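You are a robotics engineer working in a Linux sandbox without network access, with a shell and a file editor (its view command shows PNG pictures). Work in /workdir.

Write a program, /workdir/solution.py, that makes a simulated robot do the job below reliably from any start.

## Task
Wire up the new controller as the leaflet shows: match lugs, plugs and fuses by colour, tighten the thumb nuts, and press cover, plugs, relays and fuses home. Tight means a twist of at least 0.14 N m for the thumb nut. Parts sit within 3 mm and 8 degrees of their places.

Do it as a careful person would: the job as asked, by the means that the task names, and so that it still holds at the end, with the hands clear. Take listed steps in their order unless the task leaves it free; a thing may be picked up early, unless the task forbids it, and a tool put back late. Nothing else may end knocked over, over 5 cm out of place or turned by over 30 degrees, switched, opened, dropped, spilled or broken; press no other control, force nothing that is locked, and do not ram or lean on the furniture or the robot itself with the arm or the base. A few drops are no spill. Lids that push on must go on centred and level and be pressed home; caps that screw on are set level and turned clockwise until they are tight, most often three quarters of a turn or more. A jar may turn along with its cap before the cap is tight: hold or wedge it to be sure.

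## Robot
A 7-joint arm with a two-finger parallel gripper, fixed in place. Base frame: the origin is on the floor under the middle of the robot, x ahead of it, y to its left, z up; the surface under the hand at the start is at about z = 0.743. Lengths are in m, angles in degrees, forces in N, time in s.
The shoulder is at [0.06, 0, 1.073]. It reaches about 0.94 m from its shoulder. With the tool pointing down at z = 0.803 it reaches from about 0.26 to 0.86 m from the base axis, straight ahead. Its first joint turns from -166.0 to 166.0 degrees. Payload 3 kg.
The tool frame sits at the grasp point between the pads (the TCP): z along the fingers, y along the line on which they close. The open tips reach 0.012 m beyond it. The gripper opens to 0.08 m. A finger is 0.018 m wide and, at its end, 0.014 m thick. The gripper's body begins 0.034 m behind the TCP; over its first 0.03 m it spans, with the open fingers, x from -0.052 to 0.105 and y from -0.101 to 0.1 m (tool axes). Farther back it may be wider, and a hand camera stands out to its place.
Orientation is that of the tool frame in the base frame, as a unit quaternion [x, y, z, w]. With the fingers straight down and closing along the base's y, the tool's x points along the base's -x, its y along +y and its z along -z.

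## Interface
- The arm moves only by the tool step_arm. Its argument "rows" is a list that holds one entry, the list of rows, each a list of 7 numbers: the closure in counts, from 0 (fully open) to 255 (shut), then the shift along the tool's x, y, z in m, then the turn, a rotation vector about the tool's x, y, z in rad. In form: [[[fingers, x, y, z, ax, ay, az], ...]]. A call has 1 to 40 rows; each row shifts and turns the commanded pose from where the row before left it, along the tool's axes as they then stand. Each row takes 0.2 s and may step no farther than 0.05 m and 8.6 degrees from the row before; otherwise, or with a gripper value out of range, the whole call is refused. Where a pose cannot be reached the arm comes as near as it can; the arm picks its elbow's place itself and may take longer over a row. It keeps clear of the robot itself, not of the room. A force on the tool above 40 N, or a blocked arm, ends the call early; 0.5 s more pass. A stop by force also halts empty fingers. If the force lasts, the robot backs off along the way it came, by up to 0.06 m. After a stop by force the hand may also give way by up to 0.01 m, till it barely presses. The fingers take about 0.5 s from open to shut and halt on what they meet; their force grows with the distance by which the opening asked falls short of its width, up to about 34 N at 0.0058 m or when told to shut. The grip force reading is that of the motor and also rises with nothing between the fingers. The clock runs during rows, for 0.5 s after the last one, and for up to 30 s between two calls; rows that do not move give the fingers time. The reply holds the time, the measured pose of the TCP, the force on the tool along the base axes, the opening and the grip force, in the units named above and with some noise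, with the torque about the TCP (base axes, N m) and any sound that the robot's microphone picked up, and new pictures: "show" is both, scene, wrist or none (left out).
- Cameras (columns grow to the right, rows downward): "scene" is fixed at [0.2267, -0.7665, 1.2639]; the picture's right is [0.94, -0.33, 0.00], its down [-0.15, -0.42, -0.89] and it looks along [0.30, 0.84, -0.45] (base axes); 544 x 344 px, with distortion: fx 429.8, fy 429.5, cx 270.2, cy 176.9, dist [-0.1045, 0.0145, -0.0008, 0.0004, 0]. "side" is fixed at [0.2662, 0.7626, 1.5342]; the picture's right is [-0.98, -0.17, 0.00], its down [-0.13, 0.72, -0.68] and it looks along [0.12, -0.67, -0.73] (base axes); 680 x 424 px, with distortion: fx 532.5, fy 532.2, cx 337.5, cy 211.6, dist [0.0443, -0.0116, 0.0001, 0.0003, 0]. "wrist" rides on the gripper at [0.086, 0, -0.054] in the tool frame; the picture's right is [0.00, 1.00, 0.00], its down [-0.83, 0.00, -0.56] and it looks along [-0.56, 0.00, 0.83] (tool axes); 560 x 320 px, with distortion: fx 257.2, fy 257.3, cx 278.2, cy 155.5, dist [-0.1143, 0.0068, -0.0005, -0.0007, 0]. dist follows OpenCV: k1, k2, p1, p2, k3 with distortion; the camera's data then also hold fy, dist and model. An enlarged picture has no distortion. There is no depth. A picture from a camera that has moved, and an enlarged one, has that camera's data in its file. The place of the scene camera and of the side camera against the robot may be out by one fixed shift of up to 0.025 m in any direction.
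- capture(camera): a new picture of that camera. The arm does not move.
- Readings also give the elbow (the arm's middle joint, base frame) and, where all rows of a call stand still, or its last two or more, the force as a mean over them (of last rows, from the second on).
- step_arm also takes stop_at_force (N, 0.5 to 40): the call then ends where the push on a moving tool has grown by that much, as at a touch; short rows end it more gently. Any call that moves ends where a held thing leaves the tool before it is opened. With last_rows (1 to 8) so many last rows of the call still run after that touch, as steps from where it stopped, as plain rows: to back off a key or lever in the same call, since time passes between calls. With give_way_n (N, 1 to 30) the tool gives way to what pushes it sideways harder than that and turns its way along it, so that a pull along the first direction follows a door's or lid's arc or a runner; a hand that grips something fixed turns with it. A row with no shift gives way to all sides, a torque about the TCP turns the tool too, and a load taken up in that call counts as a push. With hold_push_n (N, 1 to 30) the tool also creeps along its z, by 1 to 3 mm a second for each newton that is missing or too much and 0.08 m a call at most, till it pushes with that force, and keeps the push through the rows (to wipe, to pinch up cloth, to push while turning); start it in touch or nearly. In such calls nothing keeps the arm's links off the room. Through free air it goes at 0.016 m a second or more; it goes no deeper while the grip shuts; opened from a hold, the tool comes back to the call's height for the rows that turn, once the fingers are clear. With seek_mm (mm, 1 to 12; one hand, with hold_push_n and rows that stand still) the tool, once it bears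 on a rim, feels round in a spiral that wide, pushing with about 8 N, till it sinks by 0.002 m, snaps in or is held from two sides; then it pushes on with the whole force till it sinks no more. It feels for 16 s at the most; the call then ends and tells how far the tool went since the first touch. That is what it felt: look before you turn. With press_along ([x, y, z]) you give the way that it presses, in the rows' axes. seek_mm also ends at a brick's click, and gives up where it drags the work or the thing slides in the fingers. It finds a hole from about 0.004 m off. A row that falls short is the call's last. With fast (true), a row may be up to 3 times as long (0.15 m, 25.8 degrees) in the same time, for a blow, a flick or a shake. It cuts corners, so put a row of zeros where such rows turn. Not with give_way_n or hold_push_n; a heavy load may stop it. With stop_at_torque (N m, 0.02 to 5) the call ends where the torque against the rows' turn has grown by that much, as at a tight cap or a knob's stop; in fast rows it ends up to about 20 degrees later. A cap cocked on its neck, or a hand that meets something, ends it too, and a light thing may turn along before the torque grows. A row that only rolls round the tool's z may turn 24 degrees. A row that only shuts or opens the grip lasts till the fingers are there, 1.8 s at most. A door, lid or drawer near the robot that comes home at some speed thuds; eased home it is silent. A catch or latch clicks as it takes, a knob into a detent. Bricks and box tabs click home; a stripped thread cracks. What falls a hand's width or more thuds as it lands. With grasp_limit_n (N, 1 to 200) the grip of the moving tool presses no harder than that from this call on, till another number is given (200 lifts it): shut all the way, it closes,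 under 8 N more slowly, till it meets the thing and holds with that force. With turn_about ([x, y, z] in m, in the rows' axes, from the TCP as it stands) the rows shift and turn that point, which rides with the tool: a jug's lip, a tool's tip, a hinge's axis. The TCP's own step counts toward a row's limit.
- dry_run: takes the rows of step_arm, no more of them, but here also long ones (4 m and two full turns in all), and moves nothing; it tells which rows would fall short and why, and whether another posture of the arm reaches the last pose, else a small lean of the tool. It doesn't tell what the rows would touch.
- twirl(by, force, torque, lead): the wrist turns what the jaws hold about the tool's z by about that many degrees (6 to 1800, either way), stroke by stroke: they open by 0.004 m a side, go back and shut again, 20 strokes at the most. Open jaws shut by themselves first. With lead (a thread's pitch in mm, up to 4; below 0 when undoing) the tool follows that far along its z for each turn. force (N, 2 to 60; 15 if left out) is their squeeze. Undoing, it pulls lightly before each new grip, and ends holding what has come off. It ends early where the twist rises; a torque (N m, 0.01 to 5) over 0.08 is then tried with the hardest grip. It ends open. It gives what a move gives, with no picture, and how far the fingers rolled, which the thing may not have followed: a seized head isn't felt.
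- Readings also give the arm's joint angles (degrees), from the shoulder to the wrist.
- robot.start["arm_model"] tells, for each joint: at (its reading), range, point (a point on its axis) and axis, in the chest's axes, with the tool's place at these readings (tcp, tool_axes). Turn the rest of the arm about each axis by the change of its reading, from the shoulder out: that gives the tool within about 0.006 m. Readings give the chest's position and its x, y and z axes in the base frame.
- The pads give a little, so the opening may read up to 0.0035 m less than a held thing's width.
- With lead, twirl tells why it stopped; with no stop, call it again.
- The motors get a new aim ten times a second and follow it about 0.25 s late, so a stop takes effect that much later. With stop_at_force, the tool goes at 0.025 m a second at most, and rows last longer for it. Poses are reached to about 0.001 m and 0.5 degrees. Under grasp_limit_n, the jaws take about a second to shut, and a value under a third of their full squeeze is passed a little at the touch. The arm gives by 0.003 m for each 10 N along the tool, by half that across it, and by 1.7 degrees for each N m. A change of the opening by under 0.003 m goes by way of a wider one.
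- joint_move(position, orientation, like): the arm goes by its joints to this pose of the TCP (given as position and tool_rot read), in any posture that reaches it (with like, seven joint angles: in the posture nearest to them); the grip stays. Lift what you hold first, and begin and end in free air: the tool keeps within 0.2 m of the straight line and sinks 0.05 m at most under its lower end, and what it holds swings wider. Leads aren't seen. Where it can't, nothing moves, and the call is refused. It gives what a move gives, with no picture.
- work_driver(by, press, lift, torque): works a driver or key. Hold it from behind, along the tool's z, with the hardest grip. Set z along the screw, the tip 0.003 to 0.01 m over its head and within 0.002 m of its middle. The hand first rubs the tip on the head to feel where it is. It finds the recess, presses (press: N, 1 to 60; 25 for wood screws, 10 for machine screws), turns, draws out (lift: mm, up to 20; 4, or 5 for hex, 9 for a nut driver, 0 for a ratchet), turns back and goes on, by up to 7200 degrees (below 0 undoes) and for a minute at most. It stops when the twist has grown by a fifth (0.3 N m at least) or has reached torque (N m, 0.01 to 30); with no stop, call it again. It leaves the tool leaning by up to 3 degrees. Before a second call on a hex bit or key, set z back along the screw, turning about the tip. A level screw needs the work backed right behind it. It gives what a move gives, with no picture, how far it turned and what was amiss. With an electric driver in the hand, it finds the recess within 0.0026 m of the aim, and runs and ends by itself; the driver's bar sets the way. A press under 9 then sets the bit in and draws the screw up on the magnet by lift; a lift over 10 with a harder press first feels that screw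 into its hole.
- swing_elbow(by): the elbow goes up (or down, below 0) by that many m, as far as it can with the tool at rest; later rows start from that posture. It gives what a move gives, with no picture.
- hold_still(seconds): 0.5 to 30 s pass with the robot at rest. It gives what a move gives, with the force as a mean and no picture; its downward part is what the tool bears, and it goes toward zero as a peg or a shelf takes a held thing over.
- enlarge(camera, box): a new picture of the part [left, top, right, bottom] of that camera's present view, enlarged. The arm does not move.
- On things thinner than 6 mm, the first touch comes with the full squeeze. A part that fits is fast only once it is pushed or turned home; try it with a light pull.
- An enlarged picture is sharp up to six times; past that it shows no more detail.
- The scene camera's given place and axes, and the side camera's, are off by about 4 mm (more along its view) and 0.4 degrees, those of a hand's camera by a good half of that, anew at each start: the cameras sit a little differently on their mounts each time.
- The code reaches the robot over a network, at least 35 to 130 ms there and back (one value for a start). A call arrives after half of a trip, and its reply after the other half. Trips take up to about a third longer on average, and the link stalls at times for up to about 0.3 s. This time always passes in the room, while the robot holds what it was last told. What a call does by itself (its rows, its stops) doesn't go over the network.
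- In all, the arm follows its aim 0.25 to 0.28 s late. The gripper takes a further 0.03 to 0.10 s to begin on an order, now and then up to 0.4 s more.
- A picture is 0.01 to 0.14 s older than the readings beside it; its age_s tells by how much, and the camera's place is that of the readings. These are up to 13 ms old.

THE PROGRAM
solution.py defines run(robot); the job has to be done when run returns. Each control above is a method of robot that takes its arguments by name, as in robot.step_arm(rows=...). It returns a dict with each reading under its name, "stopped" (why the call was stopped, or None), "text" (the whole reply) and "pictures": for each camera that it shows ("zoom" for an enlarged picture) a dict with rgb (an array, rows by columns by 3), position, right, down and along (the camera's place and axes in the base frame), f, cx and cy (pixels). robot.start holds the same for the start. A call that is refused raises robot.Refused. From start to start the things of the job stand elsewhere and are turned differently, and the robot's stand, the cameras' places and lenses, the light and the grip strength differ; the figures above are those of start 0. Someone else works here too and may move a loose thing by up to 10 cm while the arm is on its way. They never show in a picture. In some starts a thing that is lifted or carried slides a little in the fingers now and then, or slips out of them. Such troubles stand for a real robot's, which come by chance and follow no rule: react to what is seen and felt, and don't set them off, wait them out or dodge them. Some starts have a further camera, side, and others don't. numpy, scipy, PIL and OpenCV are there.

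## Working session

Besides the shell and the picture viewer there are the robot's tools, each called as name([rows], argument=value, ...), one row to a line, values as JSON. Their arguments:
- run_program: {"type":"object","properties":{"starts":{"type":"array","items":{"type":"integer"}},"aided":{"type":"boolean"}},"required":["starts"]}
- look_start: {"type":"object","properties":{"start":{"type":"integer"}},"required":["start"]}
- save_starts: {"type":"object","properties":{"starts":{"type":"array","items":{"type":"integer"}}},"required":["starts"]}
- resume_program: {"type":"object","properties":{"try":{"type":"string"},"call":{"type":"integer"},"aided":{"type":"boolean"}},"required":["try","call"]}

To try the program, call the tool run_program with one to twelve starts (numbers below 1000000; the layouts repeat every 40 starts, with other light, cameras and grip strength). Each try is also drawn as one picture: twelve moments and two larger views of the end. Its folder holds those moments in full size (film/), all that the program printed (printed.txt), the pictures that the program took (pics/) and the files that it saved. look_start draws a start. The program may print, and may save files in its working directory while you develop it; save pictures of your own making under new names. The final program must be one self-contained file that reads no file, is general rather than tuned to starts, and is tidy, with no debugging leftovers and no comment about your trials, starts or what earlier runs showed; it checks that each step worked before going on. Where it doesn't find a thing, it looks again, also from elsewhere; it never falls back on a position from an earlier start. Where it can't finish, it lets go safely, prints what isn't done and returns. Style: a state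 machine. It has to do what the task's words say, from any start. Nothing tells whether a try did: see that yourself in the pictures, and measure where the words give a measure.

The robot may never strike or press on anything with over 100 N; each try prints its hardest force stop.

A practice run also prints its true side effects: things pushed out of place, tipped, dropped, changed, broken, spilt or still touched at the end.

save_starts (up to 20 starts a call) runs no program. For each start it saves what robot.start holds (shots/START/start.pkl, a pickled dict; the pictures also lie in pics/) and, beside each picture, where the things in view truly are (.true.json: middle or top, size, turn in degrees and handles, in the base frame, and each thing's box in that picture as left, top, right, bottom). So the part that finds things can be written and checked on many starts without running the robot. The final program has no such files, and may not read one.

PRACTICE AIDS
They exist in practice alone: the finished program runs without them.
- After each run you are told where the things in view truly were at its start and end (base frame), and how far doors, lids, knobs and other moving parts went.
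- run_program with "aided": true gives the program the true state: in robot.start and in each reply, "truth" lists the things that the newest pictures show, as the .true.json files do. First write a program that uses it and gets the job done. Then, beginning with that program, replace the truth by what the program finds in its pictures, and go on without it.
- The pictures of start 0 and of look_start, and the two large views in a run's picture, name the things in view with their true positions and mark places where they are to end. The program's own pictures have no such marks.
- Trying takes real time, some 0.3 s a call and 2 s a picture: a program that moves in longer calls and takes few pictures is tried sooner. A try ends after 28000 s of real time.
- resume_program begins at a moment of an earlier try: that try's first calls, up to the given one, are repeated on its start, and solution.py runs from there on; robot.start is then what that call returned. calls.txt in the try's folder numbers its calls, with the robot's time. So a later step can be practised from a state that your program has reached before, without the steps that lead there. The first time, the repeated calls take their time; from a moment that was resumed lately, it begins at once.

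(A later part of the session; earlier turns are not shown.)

```bash
cd /workdir && cat src/25_colour.py src/27_search.py src/30_arm.py
```

```text
# --------------------------------------------------------------------------- colours

# Middle of the hue, half its range and the least saturation.
HUES = {"red": (357, 12, 0.42), "orange": (24, 12, 0.52), "yellow": (52, 13, 0.35),
        "green": (148, 28, 0.3), "blue": (222, 20, 0.38), "purple": (272, 22, 0.33)}


def ramp(values, zero, one):
    return np.clip((values - zero) / (one - zero), 0, 1).astype(np.float32)


def grey_balance(rgb):
    """The camera's colour cast, from the grey surfaces that fill most of a wide picture."""
    pixels = rgb.reshape(-1, 3)[::7]
    pixels = pixels[(pixels.min(axis=1) > 50) & (pixels.max(axis=1) < 245)]
    tint = pixels / pixels.mean(axis=1, keepdims=True)
    grey = np.ptp(tint, axis=1) < 0.3
    if grey.sum() < 100:
        return np.ones(3, np.float32)
    light = pixels[:, 1] >= np.median(pixels[grey, 1])
    return np.median(tint[grey & light], axis=0).astype(np.float32)


def ground_level(view, value):
    """The brightness of the ground around each pixel."""
    window = int(np.clip(12 * view.f / view.eye[2], 9, 31))
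    return cv2.resize(percentile_filter(value[5::10, 5::10], 65, size=window), value.shape[::-1]) + 1e-3


def colour_map(view, colour):
    """For each pixel of the view, from 0 to 1, how well it matches the colour."""
    if colour not in view.maps:
        balanced = cv2.GaussianBlur(view.rgb / view.mount.cast, (0, 0), 0.6) / np.float32(255)
        hue, saturation, value = cv2.split(cv2.cvtColor(balanced, cv2.COLOR_RGB2HSV))
        if colour in HUES:
            middle, half, least = HUES[colour]
            match = (ramp(np.abs(wrap(hue - middle)), half + 3, half - 3)
                     * ramp(saturation, least - 0.08, least + 0.08) * ramp(value * saturation, 0.06, 0.12))
        else:
            level = ground_level(view, value)
            match = {"grey": lambda: ramp(saturation, 0.3, 0.2),
                     "black": lambda: ramp(value / level, 0.85, 0.3) * ramp(value * saturation, 0.14, 0.09),
                     "white": lambda: ramp(value / level, 0.98, 1.25) * ramp(saturation, 0.25, 0.15)}[colour]()
        view.maps[colour] = match
    return view.maps[colour]


class Plan:
    """A level grid of points, on which pictures are laid out as if seen from above."""

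    def __init__(self, middle, reach, cell):
        self.cell = cell
        gx, gy = np.meshgrid(*[np.arange(-reach, reach, cell)] * 2)
        self.points = np.dstack([gx, gy, 0 * gx]) + middle

    def lay(self, view, image):
        return view.sample(view.project(self.points), image) * view.shows(self.points)

    def match(self, view, marks, yaws, count=1, apart=14.0):
        """The best level poses for a pattern of (colour, x, y, weight) marks, each with its score up to 1."""
        pad = int(max(np.hypot(x, y) for _, x, y, _ in marks) / self.cell) + 2
        rows, columns = self.points.shape[:2]
        maps = {c: np.pad(cv2.GaussianBlur(self.lay(view, colour_map(view, c)), (0, 0), 1.0), pad)
                for c in {mark[0] for mark in marks}}
        best, best_yaw = np.full((rows, columns), -1e9, np.float32), np.zeros((rows, columns))
        for yaw in yaws:
            total = np.zeros((rows, columns), np.float32)
            offsets = np.rint(apply(turn(Z, yaw), [(x, y, 0) for _, x, y, _ in marks]) / self.cell).astype(int) + pad
            for (colour, _, _, weight), (i, j, _) in zip(marks, offsets):
                total += np.float32(weight) * maps[colour][j:j + rows, i:i + columns]
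            best_yaw[total > best] = yaw
            best = np.maximum(best, total)
        best /= sum(max(0, mark[3]) for mark in marks)
        found = []
        for _ in range(count):
            peak = np.unravel_index(best.argmax(), best.shape)
            found.append((shift(self.points[peak]) @ turn(Z, best_yaw[peak]), float(best[peak])))
            cv2.circle(best, (int(peak[1]), int(peak[0])), int(apart / self.cell), -1.0, -1)
        return found
# --------------------------------------------------------------------------- silhouettes

CHANCE = np.random.default_rng(1)


def body_map(view, colour, lettered):
    """The colour's map, with white lettering painted over if the part bears any."""
    if not lettered:
        return colour_map(view, colour)
    if (colour, lettered) not in view.maps:
        size = 2 * int(1.6 * view.f / view.eye[2] + 0.5) + 1
        brush = cv2.getStructuringElement(cv2.MORPH_ELLIPSE, (size, size))
        view.maps[colour, lettered] = cv2.morphologyEx(colour_map(view, colour), cv2.MORPH_CLOSE, brush)
    return view.maps[colour, lettered]


def patches(part, view):
    """Where on the bench the view shows patches of the part's colour and thickness, the clearest first."""
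    sigma = part.thickness / 2.5 * view.f / view.eye[2]
    shrink = min(1.0, 3.0 / sigma)
    small = cv2.resize(body_map(view, part.colour, bool(part.faces)), None, fx=shrink, fy=shrink, interpolation=cv2.INTER_AREA)
    strength = cv2.GaussianBlur(small, (0, 0), sigma * shrink) - 0.7 * cv2.GaussianBlur(small, (0, 0), 3 * sigma * shrink)
    rows, columns = np.nonzero((strength >= cv2.dilate(strength, np.ones((7, 7)))) & (strength > 0.12))
    order = np.argsort(-strength[rows, columns])
    return view.at_height((np.column_stack([columns, rows])[order] + 0.5) / shrink - 0.5, 10.0)


def silhouette_scores(part, views, poses, band):
    """For each pose, from 0 to 1, how well the part's outline divides its colour from the surroundings."""
    blob = part.blob
    outward = band * unit(blob.n1 + blob.n2)
    probes = np.vstack([(blob.points + blob.corners.mean(axis=0)) / 2, blob.points - outward, blob.points + outward])
    probes = probes @ poses[:, :3, :3].transpose(0, 2, 1) + poses[:, None, :3, 3]
    total = 0.0
    for view in views:
        eyes = np.einsum("nji,nj->ni", poses[:, :3, :3], view.eye - poses[:, :3, 3])
        front1, front2 = (eyes @ n.T > (blob.points * n).sum(axis=1) for n in (blob.n1, blob.n2))
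        rim = front1 != front2
        core, inner, outer = np.split(view.sample(view.project(probes), body_map(view, part.colour, bool(part.faces))), 3, axis=1)
        step = (np.minimum(core + 0.1, inner) - outer) / np.maximum(core.max(axis=1, keepdims=True), 0.4)
        total = total + ((0.6 * ramp(step, 0.05, 0.45) + 0.4 * step) * rim).sum(axis=1) / np.maximum(rim.sum(axis=1), 1)
    return total / len(views)


def scattered(poses, count, spread):
    """`count` copies of each pose, shifted and turned on the spot by chance; the first stays as it is."""
    out = np.repeat(poses, count, axis=0)
    noise = CHANCE.normal(size=(len(out), 6)) * spread
    noise[::count] = 0
    out[:, :3, 3] += noise[:, :3]
    out[:, :3, :3] = Rotation.from_rotvec(noise[:, 3:], degrees=True).as_matrix() @ out[:, :3, :3]
    return out


def climb(part, views, poses, spread, band, keep):
    """Improves the best of the poses in ever finer random steps. Gives the best one and its score."""
    poses = poses[np.argsort(-silhouette_scores(part, views, poses, band))[:keep]]
    finest = max(0.8, 1.8 / min(view.pixels_per_mm(poses[0, :3, 3]) for view in views))
    for share in np.geomspace(1.0, 0.35 * finest / band, 12):
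        poses = scattered(poses, 24, share * np.asarray(spread))
        scores = silhouette_scores(part, views, poses, max(finest, share * band)).reshape(-1, 24)
        poses = poses[24 * np.arange(len(scores)) + scores.argmax(axis=1)]
    return poses[scores.max(axis=1).argmax()], float(scores.max())


def sightings(part, view, terrain):
    """Resting poses in which the view may show the part, with their scores, the likeliest first."""
    middle, size = part.blob.corners.mean(axis=0), np.ptp(part.blob.corners, axis=0).max()
    spots = patches(part, view)
    found = []
    for spot in spots[terrain.is_open(spots)][:20]:
        heights = [terrain.floor(spot) + apply(rest, middle)[2] for rest in part.rests]
        poses = np.array([shift(view.at_height(view.project(spot), z) - apply(rest, middle)) @ rest
                          for rest, z in zip(part.rests, heights)])
        step = part.thickness / 5
        found.append(climb(part, [view], scattered(poses, int(12 * size), (size / 6, size / 6, 0, 0, 0, 180)),
                           (step, step, 0, 0, 0, 125 * step / size), part.thickness / 3, 4))
    kept = []
    for pose, score in sorted(found, key=lambda f: -f[1]):
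        if terrain.is_open(pose[:3, 3]) and all(norm((pose - other)[:2, 3]) > 10 for other, _ in kept):
            kept.append((pose, score))
    return kept


def faces_view(face, pose, view):
    place = pose @ face.place
    return unit(view.eye - place[:3, 3]) @ place[:3, 2] > 0.25


def lettering_score(faces, pose, views):
    """From 0 to 1, how well the white on the faces lies where it should at this pose."""
    wanted, seen = [[0.0]], [[200.0]]
    for view, face in itertools.product(views, faces):
        if faces_view(face, pose, view):
            white = view.sample(view.project(apply(pose, face.points))).min(axis=2)
            white = np.maximum(white - np.percentile(white, 40), 0)
            seen.append(cv2.GaussianBlur(white, (0, 0), 2.5).ravel())
            wanted.append(cv2.GaussianBlur(face.white, (0, 0), 2.5).ravel())
    return float(unit(np.concatenate(wanted)) @ unit(np.concatenate(seen)))


def follow_wire(view, colour, pose):
    """Points along the wire that leaves a part's tail, and the turn of the part that would uncoil the wire."""
    image = cv2.GaussianBlur(colour_map(view, colour), (0, 0), 1.0)
    bends = np.array([-40, -24, -12, -4, 4, 12, 24, 40])
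    paths, turns, scores = apply(pose, [[(-17, 0, 0)]]), np.zeros(1), np.zeros(1)
    outward, best = heading(-pose[:3, 0]), (0.0, paths[0], 0.0)
    while len(paths[0]) < 80 and norm((paths[0, -1] - OUTLET)[:2]) > 50:
        paths, turns = np.repeat(paths, len(bends), axis=0), (turns[:, None] + bends).ravel()
        angles = np.radians(outward + turns)
        tips = paths[:, -1] + 4 * np.column_stack([np.cos(angles), np.sin(angles), 0 * angles])
        fresh = (np.linalg.norm(paths - tips[:, None], axis=2).min(axis=1) > 3.5) & view.shows(tips)
        scores = (scores[:, None] - (bends / 50) ** 2).ravel() + fresh * view.sample(view.project([tips]), image)[0] - 0.35
        order = np.argsort(-scores)
        _, first = np.unique(np.rint(np.column_stack([tips[order, :2] / 2, turns[order] / 15])), axis=0, return_index=True)
        kept = order[np.sort(first)[:300]]
        paths, turns, scores = np.concatenate([paths, tips[:, None]], axis=1)[kept], turns[kept], scores[kept]
        if scores[0] > best[0]:
            best = scores[0], paths[0], turns[0]
    _, path, turned = best
    onward = heading(OUTLET - path[-1])
    return path, turned + wrap(onward - outward - turned) - onward
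# --------------------------------------------------------------------------- the arm

class Setback(Exception):
    """A step did not work out; the state machine decides what follows."""


def hand_pose(position, yaw, lean=0.0):
    """Fingers down, the camera on the side opposite to the heading `yaw`; a lean lifts the camera."""
    return shift(position) @ turn(Z, yaw) @ turn(Y, lean) @ DOWN


def lifted(pose, by):
    return shift(0, 0, by) @ pose


def at_least(pose, height):
    return lifted(pose, max(0.0, height - pose[2, 3]))


class Linkage:
    """The arm's joints, to tell beforehand how comfortably a pose is reached."""

    def __init__(self, start):
        model = start["arm_model"]
        axes, tool = np.array(start["chest axes"]), np.array(model["tool_axes"])
        chest = frame(1000 * np.array(start["chest position"]), axes[0], axes[2])
        self.points = apply(chest, 1000 * np.array(model["point"]))
        self.axes = unit(np.array(model["axis"]) @ chest[:3, :3].T)
        self.tool = chest @ frame(1000 * np.array(model["tcp"]), tool[0], tool[2])
        self.rest, self.limits = np.array(model["at"]), np.array(model["range"], float)
        self.limits[3, 1] += 20  # Close to its base, the arm swings its elbow out instead of folding further.

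    def forward(self, joints):
        turns = Rotation.from_rotvec(self.axes * np.radians(joints - self.rest)[:, None]).as_matrix()
        rotation, offset, points, axes = np.eye(3), np.zeros(3), [], []
        for point, axis, step in zip(self.points, self.axes, turns):
            points.append(rotation @ point + offset)
            axes.append(rotation @ axis)
            rotation = rotation @ step
            offset = points[-1] - rotation @ point
        tip = rotation @ self.tool[:3, 3] + offset
        return tip, rotation @ self.tool[:3, :3], np.hstack([np.cross(axes, tip - points) / 300, axes]).T

    def margin(self, pose, roll):
        """Degrees left to the nearest joint limit at this pose in the base frame; below 0 if out of reach."""
        joints = np.array([heading(pose[:3, 3]), 25.0, 0.0, 115.0, 0.0, 45.0, -roll])
        for _ in range(25):
            tip, rotation, slope = self.forward(joints)
            room = np.minimum(joints - self.limits[:, 0], self.limits[:, 1] - joints)
            error = np.r_[(pose[:3, 3] - tip) / 300, Rotation.from_matrix(pose[:3, :3] @ rotation.T).as_rotvec()]
            if norm(error) < 0.002:
                return float(min(room.min(), joints[3] - 24, 80 - abs(joints[4]), 60 - abs(joints[2])))
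            freedom = np.array([1, 1, 0.3, 1, 1, np.clip(room[5] / 30, 0.1, 1), 1])
            slope = slope * freedom
            step = np.degrees(freedom * (slope.T @ np.linalg.solve(slope @ slope.T + 1e-3 * np.eye(6), error)))
            joints += step * min(1.0, 20 / np.abs(step).max())
        return -90.0


class Arm:
    """Moves the hand and takes its pictures, in the board frame."""

    TRAVEL_HEIGHT = 95.0
    ROW_UNITS = np.repeat([0.001, np.pi / 180], 3)

    def __init__(self, robot):
        self.robot = robot
        self.mount = Mount()
        self.linkage = Linkage(robot.start)
        self.reply = robot.start
        self.opening = 80.0
        self.scenery = []
        self.base_aim = self.base_pose
        self.lens = robot.start["pictures"]["wrist"]
        self.camera_offsets = [self.camera_offset(View(self.lens, self.mount))]

    # ---- readings

    @property
    def base_pose(self):
        pose = shift(1000 * np.array(self.reply["position"]))
        pose[:3, :3] = Rotation.from_quat(self.reply["tool_rot"]).as_matrix()
        return pose

    @property
    def pose(self):
        return self.mount.to_work @ self.base_pose

    @property
    def aim(self):
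        return self.mount.to_work @ self.base_aim

    @property
    def width(self):
        return 1000 * self.reply["width"]

    @property
    def force(self):
        return self.mount.to_work[:3, :3] @ self.reply["wrist_force"]

    @property
    def torque(self):
        return self.mount.to_work[:3, :3] @ self.reply["torque"]

    def bearing(self, point):
        """The heading from the robot to the point."""
        return heading(np.asarray(point)[:2] - self.mount.to_work[:2, 3])

    def attitude(self, pose):
        """The pose's lean, as a rotation vector, and its yaw, counted the way that the wrist can go."""
        lean = unit(np.cross(-Z, pose[:3, 2])) * angle_between(-Z, pose[:3, 2])
        middle = self.bearing(pose[:3, 3]) - self.linkage.limits[6].mean()
        return lean, middle + wrap(heading(-(turn(lean, -1) @ pose)[:3, 0]) - middle)

    def margin(self, pose):
        roll = self.attitude(pose)[1] - self.bearing(pose[:3, 3])
        return self.linkage.margin(inverse(self.mount.to_work) @ pose, roll)

    # ---- moves

    def take_reply(self, reply, aim=None):
        self.reply = reply
        self.base_aim = self.base_pose if aim is None or reply["stopped"] else inverse(self.mount.to_work) @ aim
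        return reply["stopped"]

    def follow(self, *poses, step=48.0, sweep=8.4, opening=None, **options):
        """Goes through the poses in straight lines. Gives the reason if the robot stopped early."""
        if opening is not None:
            self.opening = float(np.clip(opening, 0, 80))
        closure = round(255 * (1 - self.opening / 80))
        path, rows = [self.aim], []
        for begin, end in zip((self.aim, *poses), poses):
            distance, angle = gap(begin, end)
            count = int(np.ceil(max(distance / step, angle / sweep, 1)))
            for i in range(count):
                change = untwist(inverse(path[-1]) @ blend(begin, end, (i + 1) / count))
                row = np.round(change * self.ROW_UNITS, 4)
                rows.append([closure, *row.tolist()])
                path.append(path[-1] @ twist(row / self.ROW_UNITS))
        drifts = "hold_push_n" in options or "give_way_n" in options
        for first in range(0, len(rows), 40):
            part = rows[first:first + 40]
            if self.take_reply(self.robot.step_arm(rows=[part], **options), None if drifts else path[first + len(part)]):
                break
        return self.reply["stopped"]

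    def move(self, *poses, **options):
        stopped = self.follow(*poses, **options)
        if stopped:
            raise Setback(stopped)

    def stay(self, rows=1, **options):
        return self.follow(*[self.aim] * rows, **options)

    def touch(self, target, force, step=2.5):
        """Goes slowly towards the target. Tells whether it met something on the way."""
        return bool(self.follow(target, step=step, stop_at_force=force))

    def let_go(self, slack, rise=30):
        self.stay(opening=self.width + slack)
        self.move(lifted(self.aim, rise), step=10)

    def travel(self, target, height=TRAVEL_HEIGHT, **options):
        """Goes up, across and down to the target, turning the wrist the way that its range allows."""
        begin, end = at_least(self.aim, height), at_least(target, height)
        (lean0, yaw0), (lean1, yaw1) = self.attitude(begin), self.attitude(end)
        count = int(np.ceil(max(gap(begin, end)[0] / (0.98 * options.get("step", 48.0)), 1,
                                np.hypot(yaw1 - yaw0, norm(lean1 - lean0)) / (0.9 * options.get("sweep", 8.4)))))
        way = [placed(turn(lean0 + s * (lean1 - lean0), 1) @ hand_pose(0 * Z, yaw0 + s * (yaw1 - yaw0)),
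                      begin[:3, 3] + s * (end[:3, 3] - begin[:3, 3])) for s in np.arange(1, count + 1) / count]
        rise = [begin] if gap(self.aim, begin)[0] > 1 else []
        sink = [target] if gap(end, target)[0] > 0.01 else []
        self.move(*rise, *way, *sink, target, **options)
        if not self.is_at(target):
            self.base_aim = self.base_pose
            self.move(target, target)
        if not self.is_at(target):
            self.base_aim = self.base_pose
            raise Setback("the arm fell short of its goal")

    def is_at(self, target):
        distance, angle = gap(self.pose, target)
        return distance < 5 and angle < 2.5

    def unwind(self, point):
        """Turns the shoulder back, high over the bench, if it has flipped into the posture with less room."""
        if abs(self.reply["joint angles"][2]) < 95:
            return
        joints = np.array([heading(apply(inverse(self.mount.to_work), point)), 0.0, 0.0, 135.0, 0.0, 45.0, 0.0])
        tip, rotation, _ = self.linkage.forward(joints)
        self.travel(self.mount.to_work @ frame(tip, rotation[:, 0], rotation[:, 2]))
        with contextlib.suppress(self.robot.Refused):
            self.take_reply(self.robot.joint_move(position=(tip / 1000).tolist(), like=joints.tolist(),
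                                                  orientation=Rotation.from_matrix(rotation).as_quat().tolist()))

    def settle(self, target, step=8):
        """Goes to the target, then takes out most of what is left between it and the measured pose."""
        self.move(target, step=step)
        for _ in range(2):
            distance, angle = gap(self.pose, target)
            if distance < 0.9 and angle < 0.8:
                return
            self.base_aim = blend(self.base_aim, self.base_pose, 0.9 if distance > 2 else 0.6)
            self.move(target)

    def seek(self, direction, force, radius=3):
        """Presses along the direction, feeling round for the way in. Tells whether a snap was heard."""
        along = np.round(direction @ self.aim[:3, :3], 4).tolist()
        self.stay(8, hold_push_n=force, seek_mm=radius, press_along=along)
        return "snap" in str(self.reply.get("heard"))

    def roll_to(self, yaw, **options):
        """Turns the hand quickly about its own axis. Gives the reason if the robot stopped early."""
        by = self.attitude(self.aim)[1] - yaw
        steps = np.linspace(0, by, int(abs(by) / 23.5) + 2)[1:]
        return self.follow(*[self.aim @ turn(Z, angle) for angle in steps], sweep=23.9, **options)

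    # ---- pictures

    def camera_offset(self, view):
        """How far the hand's place by the picture's data lies from its place by the last reading."""
        return (view.given @ inverse(CAMERA) - self.base_pose)[:3, 3]

    def viewpoint(self, point, yaw, lean, distance):
        """The hand's pose from which the camera sees the point, clear of the fingers."""
        pose = hand_pose(0 * Z, yaw, lean)
        return placed(pose, point - apply(pose @ CAMERA, distance * unit([0, -0.15, 1])))

    def outlook(self, point, yaw, lean, distance):
        """The viewpoint within reach that is most like the one asked for."""
        turned = wrap(self.bearing(point) - yaw)
        for less, share in sorted(itertools.product((0, 13, 26, 40, 55, -15, -30), (0, 0.3, 0.6, 1)),
                                  key=lambda change: abs(change[0]) + 45 * change[1]):
            pose = self.viewpoint(point, yaw + share * turned, lean - less, distance)
            if self.margin(at_least(pose, self.TRAVEL_HEIGHT)) > 3:
                return pose
        raise Setback("no view of the place is within reach")

    def look(self, point, field, exact=True):
        """An enlarged picture, about `field` wide at the point. An exact one is taken with the arm at rest."""
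        local = apply(inverse(self.pose @ CAMERA), point)
        flat = local[:2] / max(local[2], 1.0)
        k1 = 0.0 if self.lens.get("dist") is None else self.lens["dist"][0]
        middle = self.lens["f"] * flat * (1 + k1 * min(flat @ flat, 1.5)) + (self.lens["cx"], self.lens["cy"])
        size = np.array(self.lens["rgb"].shape[1::-1])
        half = size / 2 * np.clip(self.lens["f"] * field / norm(local) / size[0], 1 / 6, 1)
        middle = np.clip(middle, half, size - half)
        cut = np.rint(np.r_[middle - half, middle + half]).astype(int).tolist()
        restless = False
        for _ in range(3):
            if exact and restless:
                self.stay()
            picture = self.robot.enlarge(camera="wrist", box=cut)["pictures"]["zoom"]
            view = View(picture, self.mount, fingers_at(self.pose, self.width) + self.scenery)
            offset = self.camera_offset(view)
            usual = np.median(self.camera_offsets, axis=0)
            self.camera_offsets.append(offset)
            restless = norm(offset - usual) > 0.6
            if not (exact and restless):
                break
        view.given[:3, 3] -= usual if restless else (usual + offset) / 2
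        view.hand = self.pose
        return view
```

```bash
cd /workdir && cat src/40_site.py src/42_terrain.py
```

```text
# --------------------------------------------------------------------------- finding the board

def spot_board(view, middle, reach):
    """The board's rough pose in the base frame, and the share of its landmarks that agree."""
    plan = Plan((middle[0], middle[1], SURFACE_HEIGHT + 16), reach, 4.0)
    pose, share = plan.match(view, LANDMARKS, np.arange(0, 360, 2.5))[0]
    return lifted(pose, -16), share


def rough_board_poses(arm):
    """Guesses at the board's pose: from the fixed cameras, then from the hand looking around."""
    for name, picture in arm.robot.start["pictures"].items():
        if name != "wrist":
            view = View(picture, Mount())
            view.mount.cast = grey_balance(view.rgb)
            yield spot_board(view, (0, 0), 1000)
    for bearing in (0, 45, 90, 0, -45, -90):
        arm.mount.to_work = shift(0, 0, -SURFACE_HEIGHT)
        spot = apply(turn(Z, bearing), (450, 0, 0))
        arm.travel(arm.viewpoint(spot, bearing, 25, 460), height=300)
        view = arm.look(spot, 1100, exact=False)
        arm.mount.to_work = np.eye(4)
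        arm.mount.cast = grey_balance(view.rgb)
        yield spot_board(view, spot, 600)


def register_board(matches, mount, spread):
    """Fits the board's pose and the camera's mount to the board's edges as matched in several views."""
    to_work, error, scale = mount.to_work, untwist(mount.error), mount.scale

    def errors(change):
        mount.to_work = twist([*change[:3], 0, 0, change[3]]) @ to_work
        mount.error, mount.scale = twist(error + change[4:10]), scale + change[10] / 100
        return np.concatenate([m.errors(np.eye(4)) for m in matches])

    def prior(change):
        return np.r_[(error + change[4:10]) / (1.0, 1.0, 1.5, 0.1, 0.1, 0.1), (100 * (scale - 1) + change[10]) / 0.1]

    errors(robust_step(errors, 11, np.concatenate([m.weight for m in matches]), spread, prior))


def match_board(view):
    """The board's edges in one view, found without trusting the camera's place to better than a few millimetres."""
    pose = likeliest(BOARD, slides(view, 7), view)
    pose, _ = fit(BOARD, pose, [view], (4, 4, 4, 0.3, 0.3, 1), (3.0, 2.0, 1.4, 1.0, 0.7))
    match = EdgeMatch(view, BOARD, pose, 2.5)
    match.weight *= np.abs(match.errors(pose)) < 1.2
    return match


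def locate_board(arm, rough):
    """Looks at the board from several sides and sets the board frame. Tells whether the views agree."""
    mount = arm.mount
    mount.to_work, mount.error, mount.scale = inverse(rough), np.eye(4), 1.0
    middle = np.array([0.0, -80.0, 15.0])
    outlook = arm.viewpoint(middle, 0, 30, 340)
    arm.travel(outlook, height=max(outlook[2, 3], arm.pose[2, 3]))
    wide = arm.look(middle, 520)
    mount.cast, mount.to_work = grey_balance(wide.rgb), np.eye(4)
    better, share = spot_board(wide, rough[:2, 3], 400)
    mount.to_work = inverse(better if share > 0.65 else rough)
    if share <= 0.65:
        return False
    matches = [match_board(wide)]
    for point, yaw, lean, distance, field in (((10, 0, 15), 0, 45, 220, 260), ((12, 95, 20), -75, 0, 160, 140),
                                              ((5, -190, 20), 0, -8, 180, 190), ((5, -200, 20), 90, 0, 160, 160),
                                              ((12, 95, 20), 105, 30, 170, 140)):
        register_board(matches, mount, 5.0)
        pose = arm.viewpoint(np.array(point, float), yaw, lean, distance)
        if arm.margin(pose) > 3:
            arm.travel(pose, height=80)
            matches.append(match_board(arm.look(point, field)))
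    register_board(matches, mount, 5.0)
    for reach in (3, 2, 2):
        matches = [EdgeMatch(m.view, BOARD, np.eye(4), reach) for m in matches]
        register_board(matches, mount, 0.5)
    agreed = sum(agreement([m], np.eye(4), 0.3) > 0.4 for m in matches)
    return agreed >= max(4, len(matches) - 1)
# --------------------------------------------------------------------------- what stands on the bench

def disc(diameter):
    return cv2.getStructuringElement(cv2.MORPH_ELLIPSE, (diameter, diameter))


def black_things(view):
    """The black map, with the lettering and the sheen inside of black outlines filled in."""
    def closed(image, millimetres):
        return cv2.morphologyEx(image, cv2.MORPH_CLOSE, np.ones([int(millimetres * view.f / view.eye[2]) | 1] * 2))

    black, white = colour_map(view, "black"), colour_map(view, "white")
    return np.maximum(black, np.minimum(closed(black, 18), 1.7 * closed(np.maximum(black, white), 2.5)))


class Terrain:
    """Heights over the bench on a millimetre grid: the bare ground, what is fixed, and loose things as last seen."""

    CORNER = np.array([-260, -520])
    SIZE = np.array([780, 1200])

    def __init__(self):
        self.ground = np.full(self.SIZE[::-1], TABLE, np.float32)
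        self.stamp(self.ground, PLATE)
        self.loose = self.ground.copy()
        self.seen = np.zeros(self.ground.shape, bool)
        self.x, self.y = np.meshgrid(*[c + np.arange(n, dtype=np.float32) for c, n in zip(self.CORNER, self.SIZE)])
        self.fixed = self.built_on = self.open = None
        self.furnish([], None)

    def cells(self, points):
        return np.clip(np.rint(np.asarray(points)[..., :2] - self.CORNER), 0, self.SIZE - 1).astype(np.int32)

    def read(self, layer, points):
        cells = self.cells(points)
        return layer[cells[..., 1], cells[..., 0]]

    def stamp(self, layer, shape, pose=np.eye(4)):
        for solid in shape.solids:
            corners = apply(pose, solid.corners)
            inside = cv2.fillConvexPoly(np.zeros(layer.shape, np.uint8), cv2.convexHull(self.cells(corners)), 1) > 0
            layer[inside] = np.maximum(layer[inside], corners[:, 2].max())

    def furnish(self, installed, lost_at):
        """Notes what is fixed. Loose parts are expected on top of that only around a point where one was lost."""
        self.fixed, taken = self.ground.copy(), self.ground.copy()
        for part in installed:
            self.stamp(taken, part.shape, part.seat)
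        self.stamp(self.fixed, BOARD)
        self.stamp(self.fixed, LEAFLET)
        self.fixed = np.maximum(self.fixed, taken)
        self.built_on = self.fixed > self.ground
        self.stamp(self.fixed, TRAY)
        self.open = ~self.built_on & (self.x > BENCH_FRONT - 8)
        if lost_at is not None:
            self.open |= (np.hypot(self.x - lost_at[0], self.y - lost_at[1]) < 70) & (taken == self.ground)

    def is_open(self, points):
        """Whether a loose part can lie there."""
        return self.read(self.open, points)

    def floor(self, point):
        return self.read(self.fixed if self.read(self.built_on, point) else self.ground, point)

    def in_sight(self, point, eye):
        """Whether nothing fixed stands between the eye and the near side of a thing at the point."""
        line = np.linspace(point + 12 * unit((eye - point) * (1, 1, 0)), eye, 80)
        return (self.read(self.fixed, line) < np.maximum(line[:, 2], 15)).all()

    def heights_in(self, view, shape, pose):
        """The heights of the loose things in one view, told by their width; infinite where it shows nothing."""
        def pixels(above):
            return view.project(np.dstack([self.x, self.y, self.fixed + above]))

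        others = np.ones(view.rgb.shape[:2], np.uint8)
        for solid in shape.solids if shape else []:
            cv2.fillConvexPoly(others, cv2.convexHull(np.rint(view.project(apply(pose, solid.corners))).astype(np.int32)), 0)
        for solid in BOARD.solids:
            if view.shows(solid.corners, -200).all():
                cv2.fillConvexPoly(others, cv2.convexHull(np.rint(view.project(solid.corners)).astype(np.int32)), 0)
        others = cv2.erode(others, disc(2 * int(1 + 1.5 * view.f / view.eye[2]) + 1))
        black = black_things(view) * others
        coloured = np.max([colour_map(view, colour) for colour in HUES], axis=0) * others
        bench, seam = self.x > BENCH_FRONT, np.abs(self.y - BENCH_SEAM) < 9
        height = np.zeros(self.ground.shape, np.float32)
        for tall, black_width, coloured_width in ((4.6, 3, 3), (11, 8, 7), (21, 15, 27), (30, 25, 60)):
            low, high = pixels(0.3 * tall), pixels(0.85 * tall)
            for image, width, where in ((black, black_width, bench & (~seam | (tall > 20))), (coloured, coloured_width, True)):
                mask = (np.minimum(view.sample(low, image), view.sample(high, image)) > 0.58) & where
                height[cv2.morphologyEx(mask.astype(np.uint8), cv2.MORPH_OPEN, disc(width)) > 0] = tall
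        height[(height > 10) & (self.fixed > 10)] = 29
        height[self.built_on] = 0
        flat = pixels(0)
        shown = ((flat >= 0) & (flat < np.minimum(view.size, view.centre + (9 * view.f, 0.22 * view.f)))).all(axis=2)
        return np.where(shown, height, np.inf)

    def survey(self, views, shape=None, pose=None):
        """Notes the loose things that the views show, all but the given one."""
        height = np.min([self.heights_in(view, shape, pose) for view in views], axis=0)
        shown = np.isfinite(height)
        self.loose[shown] = np.where(height > 0, self.fixed + height, self.ground)[shown]
        self.seen |= shown

    def relief(self, margin):
        """All heights, each spread sideways by the margin."""
        return cv2.dilate(np.maximum(self.fixed, self.loose), disc(2 * margin + 1))

    def intrusion(self, relief, hands, openings):
        """How far each of the hand's poses would have to rise to be clear of the relief."""
        points = HAND_POINTS @ hands[:, :3, :3].transpose(0, 2, 1) + hands[:, None, :3, 3]
        points += HAND_SIDES[:, None] * (np.reshape(openings, (-1, 1)) / 2 * hands[:, :3, 1])[:, None]
        return (self.read(relief, points) - points[..., 2]).max(axis=1)

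    def free_spots(self, near, count, least_room, passable):
        """Places on level ground close to a point, with nothing higher than `passable` around them."""
        brush = disc(2 * least_room - 15)
        usable = (cv2.dilate(self.ground, brush) == cv2.erode(self.ground, brush)) & (cv2.erode(self.seen.astype(np.uint8), brush) > 0)
        usable &= (self.x > BENCH_FRONT + 45) & (self.x < 300) & (self.y > -290) & (self.y < BENCH_SEAM - 40)
        room = cv2.distanceTransform((self.relief(0) < self.ground + passable).astype(np.uint8), cv2.DIST_L2, 5)
        merit = 1000 + np.minimum(room, 2 * least_room) - 0.4 * np.hypot(self.x - near[0], self.y - near[1])
        merit = np.where(usable & (room > least_room), merit, 0).astype(np.float32)
        spots = []
        while len(spots) < count and merit.max() > 0:
            row, column = np.unravel_index(merit.argmax(), merit.shape)
            spots.append(np.array([self.x[row, column], self.y[row, column], self.ground[row, column]], float))
            cv2.circle(merit, (int(column), int(row)), 50, 0.0, -1)
        return spots
```

```bash
cd /workdir && cat src/45_plan.py
```

```text
# --------------------------------------------------------------------------- choosing a grip

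# hand: the hand's pose; held: where the part will sit in the hand.
Grip = collections.namedtuple("Grip", "cost hand held width opening final")
# turned: by how much the hand should turn on the way so that a wire uncoils, or None.
Goal = collections.namedtuple("Goal", "cost pose turned is_seat")
Route = collections.namedtuple("Route", "cost grip goal")


def lean_of(hands):
    return np.degrees(np.arccos(np.clip(-hands[..., 2, 2], -1, 1)))


class Hold:
    """The grips on one portion of a part that close along one axis: at some angles about it, with the pads at some points.

    A hold that is not final serves only to bring the part to a place where it is easier to take.
    """

    def __init__(self, portion, axis, angles, pads, cost=0.0, final=True):
        self.points = grid(*[np.linspace(*span(extent), 9) for extent in portion])
        extent = np.ptp(self.points, axis=0)
        self.width = float(extent @ np.abs(axis))
        self.area = extent.prod() / self.width
        ways = [apply(turn(axis, angle), Y if axis[2] else -Z) for angle in angles]
        self.hands = np.array([frame(pad, np.cross(axis, way), way) @ shift(0, 0, -3) for way in ways for pad in pads])
        self.cost, self.final = cost, final


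def both_ways(portion, axis, *details, **options):
    return [Hold(portion, side * axis, *details, **options) for side in (-1, 1)]


class Planner:
    """Finds a grip that is clear of everything and within reach, where the part lies and where it is to go."""

    LEAST_PAD_AREA = 28.0
    DETOUR = 8.0

    def __init__(self, arm, terrain, part):
        self.arm, self.terrain, self.part = arm, terrain, part
        self.near, self.wide = terrain.relief(1), terrain.relief(3)
        self.known = {}

    def best_route(self, pose, aside):
        """Straight to the part's seat if that goes well; else, or if it is only in the way, to a stopover.

        As a last resort the fingers may feel their way down among the loose things.
        """
        routes, stopovers = [], None
        for rolls, bold in (([None], False), ([-14, 14], False), ([None, -14, 14], True)):
            if bold:
                if routes or not self.part.setbacks:
                    break
                self.near = cv2.dilate(self.terrain.fixed, disc(3))
            grips = self.grips(pose, rolls)
            if not aside:
                routes += self.to_seat(grips, self.part.coil)
            if grips and not any(route.cost < 4 + self.DETOUR for route in routes):
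                stopovers = stopovers or self.part.stopovers(self, pose, aside)
                routes += self.route(grips, stopovers, 53)
            if any(route.cost < 12 + self.DETOUR for route in routes):
                break
        return min(routes, key=lambda route: route.cost, default=None)

    def to_seat(self, grips, turned=None):
        return self.route([grip for grip in grips if grip.final], [Goal(0.0, self.part.seat, turned, True)], self.part.most_lean)

    def reaches(self, hand):
        key = tuple(np.rint(hand[:3] * (20, 20, 20, 0.1)).ravel())
            self.known[key] = self.arm.margin(hand) > 3 and self.arm.margin(lifted(hand, 50)) > 1

    def grips(self, pose, rolls=(None,)):
        """All ways to take the part at this pose, with the closing line at these slopes or, for None, about level."""
        return [grip for twin, hold, roll in itertools.product(self.part.symmetries, self.part.holds, rolls)
                for grip in self.grips_of_hold(pose @ twin, hold, roll)]

    def grips_of_hold(self, pose, hold, roll):
        across = (pose @ hold.hands[0])[:3, 1]
        slope = 90 - angle_between(across, Z)
        askew = slope - (np.clip(slope, -self.part.most_roll, self.part.most_roll) if roll is None else roll)
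        aligned = placed(turn(unit(np.cross(across, Z)), -askew) @ pose, pose[:3, 3])
        hands = aligned @ hold.hands
        hands = hands[lean_of(hands) < 53]
        if abs(askew) > 36 or not len(hands):
            return []
        body = apply(pose, hold.points)
        spanned = max(hold.width, np.ptp(body @ hands[0, :3, 1]))
        hands[:, 2, 3] += np.maximum(0, self.terrain.intrusion(self.near, hands, spanned + 3) + 0.9)
        crowding = np.clip(self.terrain.intrusion(self.wide, hands, spanned + 9), 0, 10)
        slack = 4 + sum(2.5 * (self.terrain.intrusion(self.near, hands, spanned + more) < 0) for more in (8, 12))
        local = (body - hands[:, None, :3, 3]) @ hands[:, :3, :3]
        area = hold.area * (ramp(np.abs(local[..., 0]), 10.3, 7.3) * ramp(np.abs(local[..., 2] - 3), 10.2, 8.2)).mean(axis=1)
        cost = hold.cost + 250 / (area + 1) + 0.3 * crowding + 0.15 * abs(askew) + 0.03 * lean_of(hands)
        for failed in self.part.failed_grips:
            cost += 4 * (np.abs(hands - failed)[:, :3] * (3, 3, 3, 0.15) < 1).all(axis=(1, 2))
        return [Grip(cost[i], hands[i], inverse(hands[i]) @ aligned, hold.width, spanned + slack[i], hold.final)
                for i in np.flatnonzero(area > self.LEAST_PAD_AREA)]

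    def route(self, grips, goals, most_lean):
        """The best pair of grip and goal, as a list of one route or none."""
        options = []
        holds = np.array([inverse(grip.held) for grip in grips]).reshape(-1, 4, 4)
        openings = np.array([grip.width + 4 for grip in grips])
        for goal in goals:
            hands = goal.pose @ holds
            index = np.flatnonzero((lean_of(hands) < most_lean) & (np.abs(hands[:, 2, 1]) < 0.2))
            index = index[self.terrain.intrusion(self.terrain.fixed, hands[index], openings[index]) < (-0.5 if goal.is_seat else 2.5)]
            crowding = np.clip(self.terrain.intrusion(self.wide, hands[index], openings[index]) + 2, 0, 12)
            for i, cost in zip(index, goal.cost + 0.3 * crowding + 2 * lean_of(hands[index]) / most_lean):
                if goal.turned is not None:
                    cost += 14 * (abs(self.arm.attitude(hands[i])[1] - self.arm.attitude(grips[i].hand)[1] - goal.turned) > 150)
                options.append(Route(grips[i].cost + cost, grips[i], goal))
        for option in sorted(options, key=lambda route: route.cost):
            if self.reaches(option.grip.hand) and self.reaches(option.goal.pose @ inverse(option.grip.held)):
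                return [option]
        return []
```

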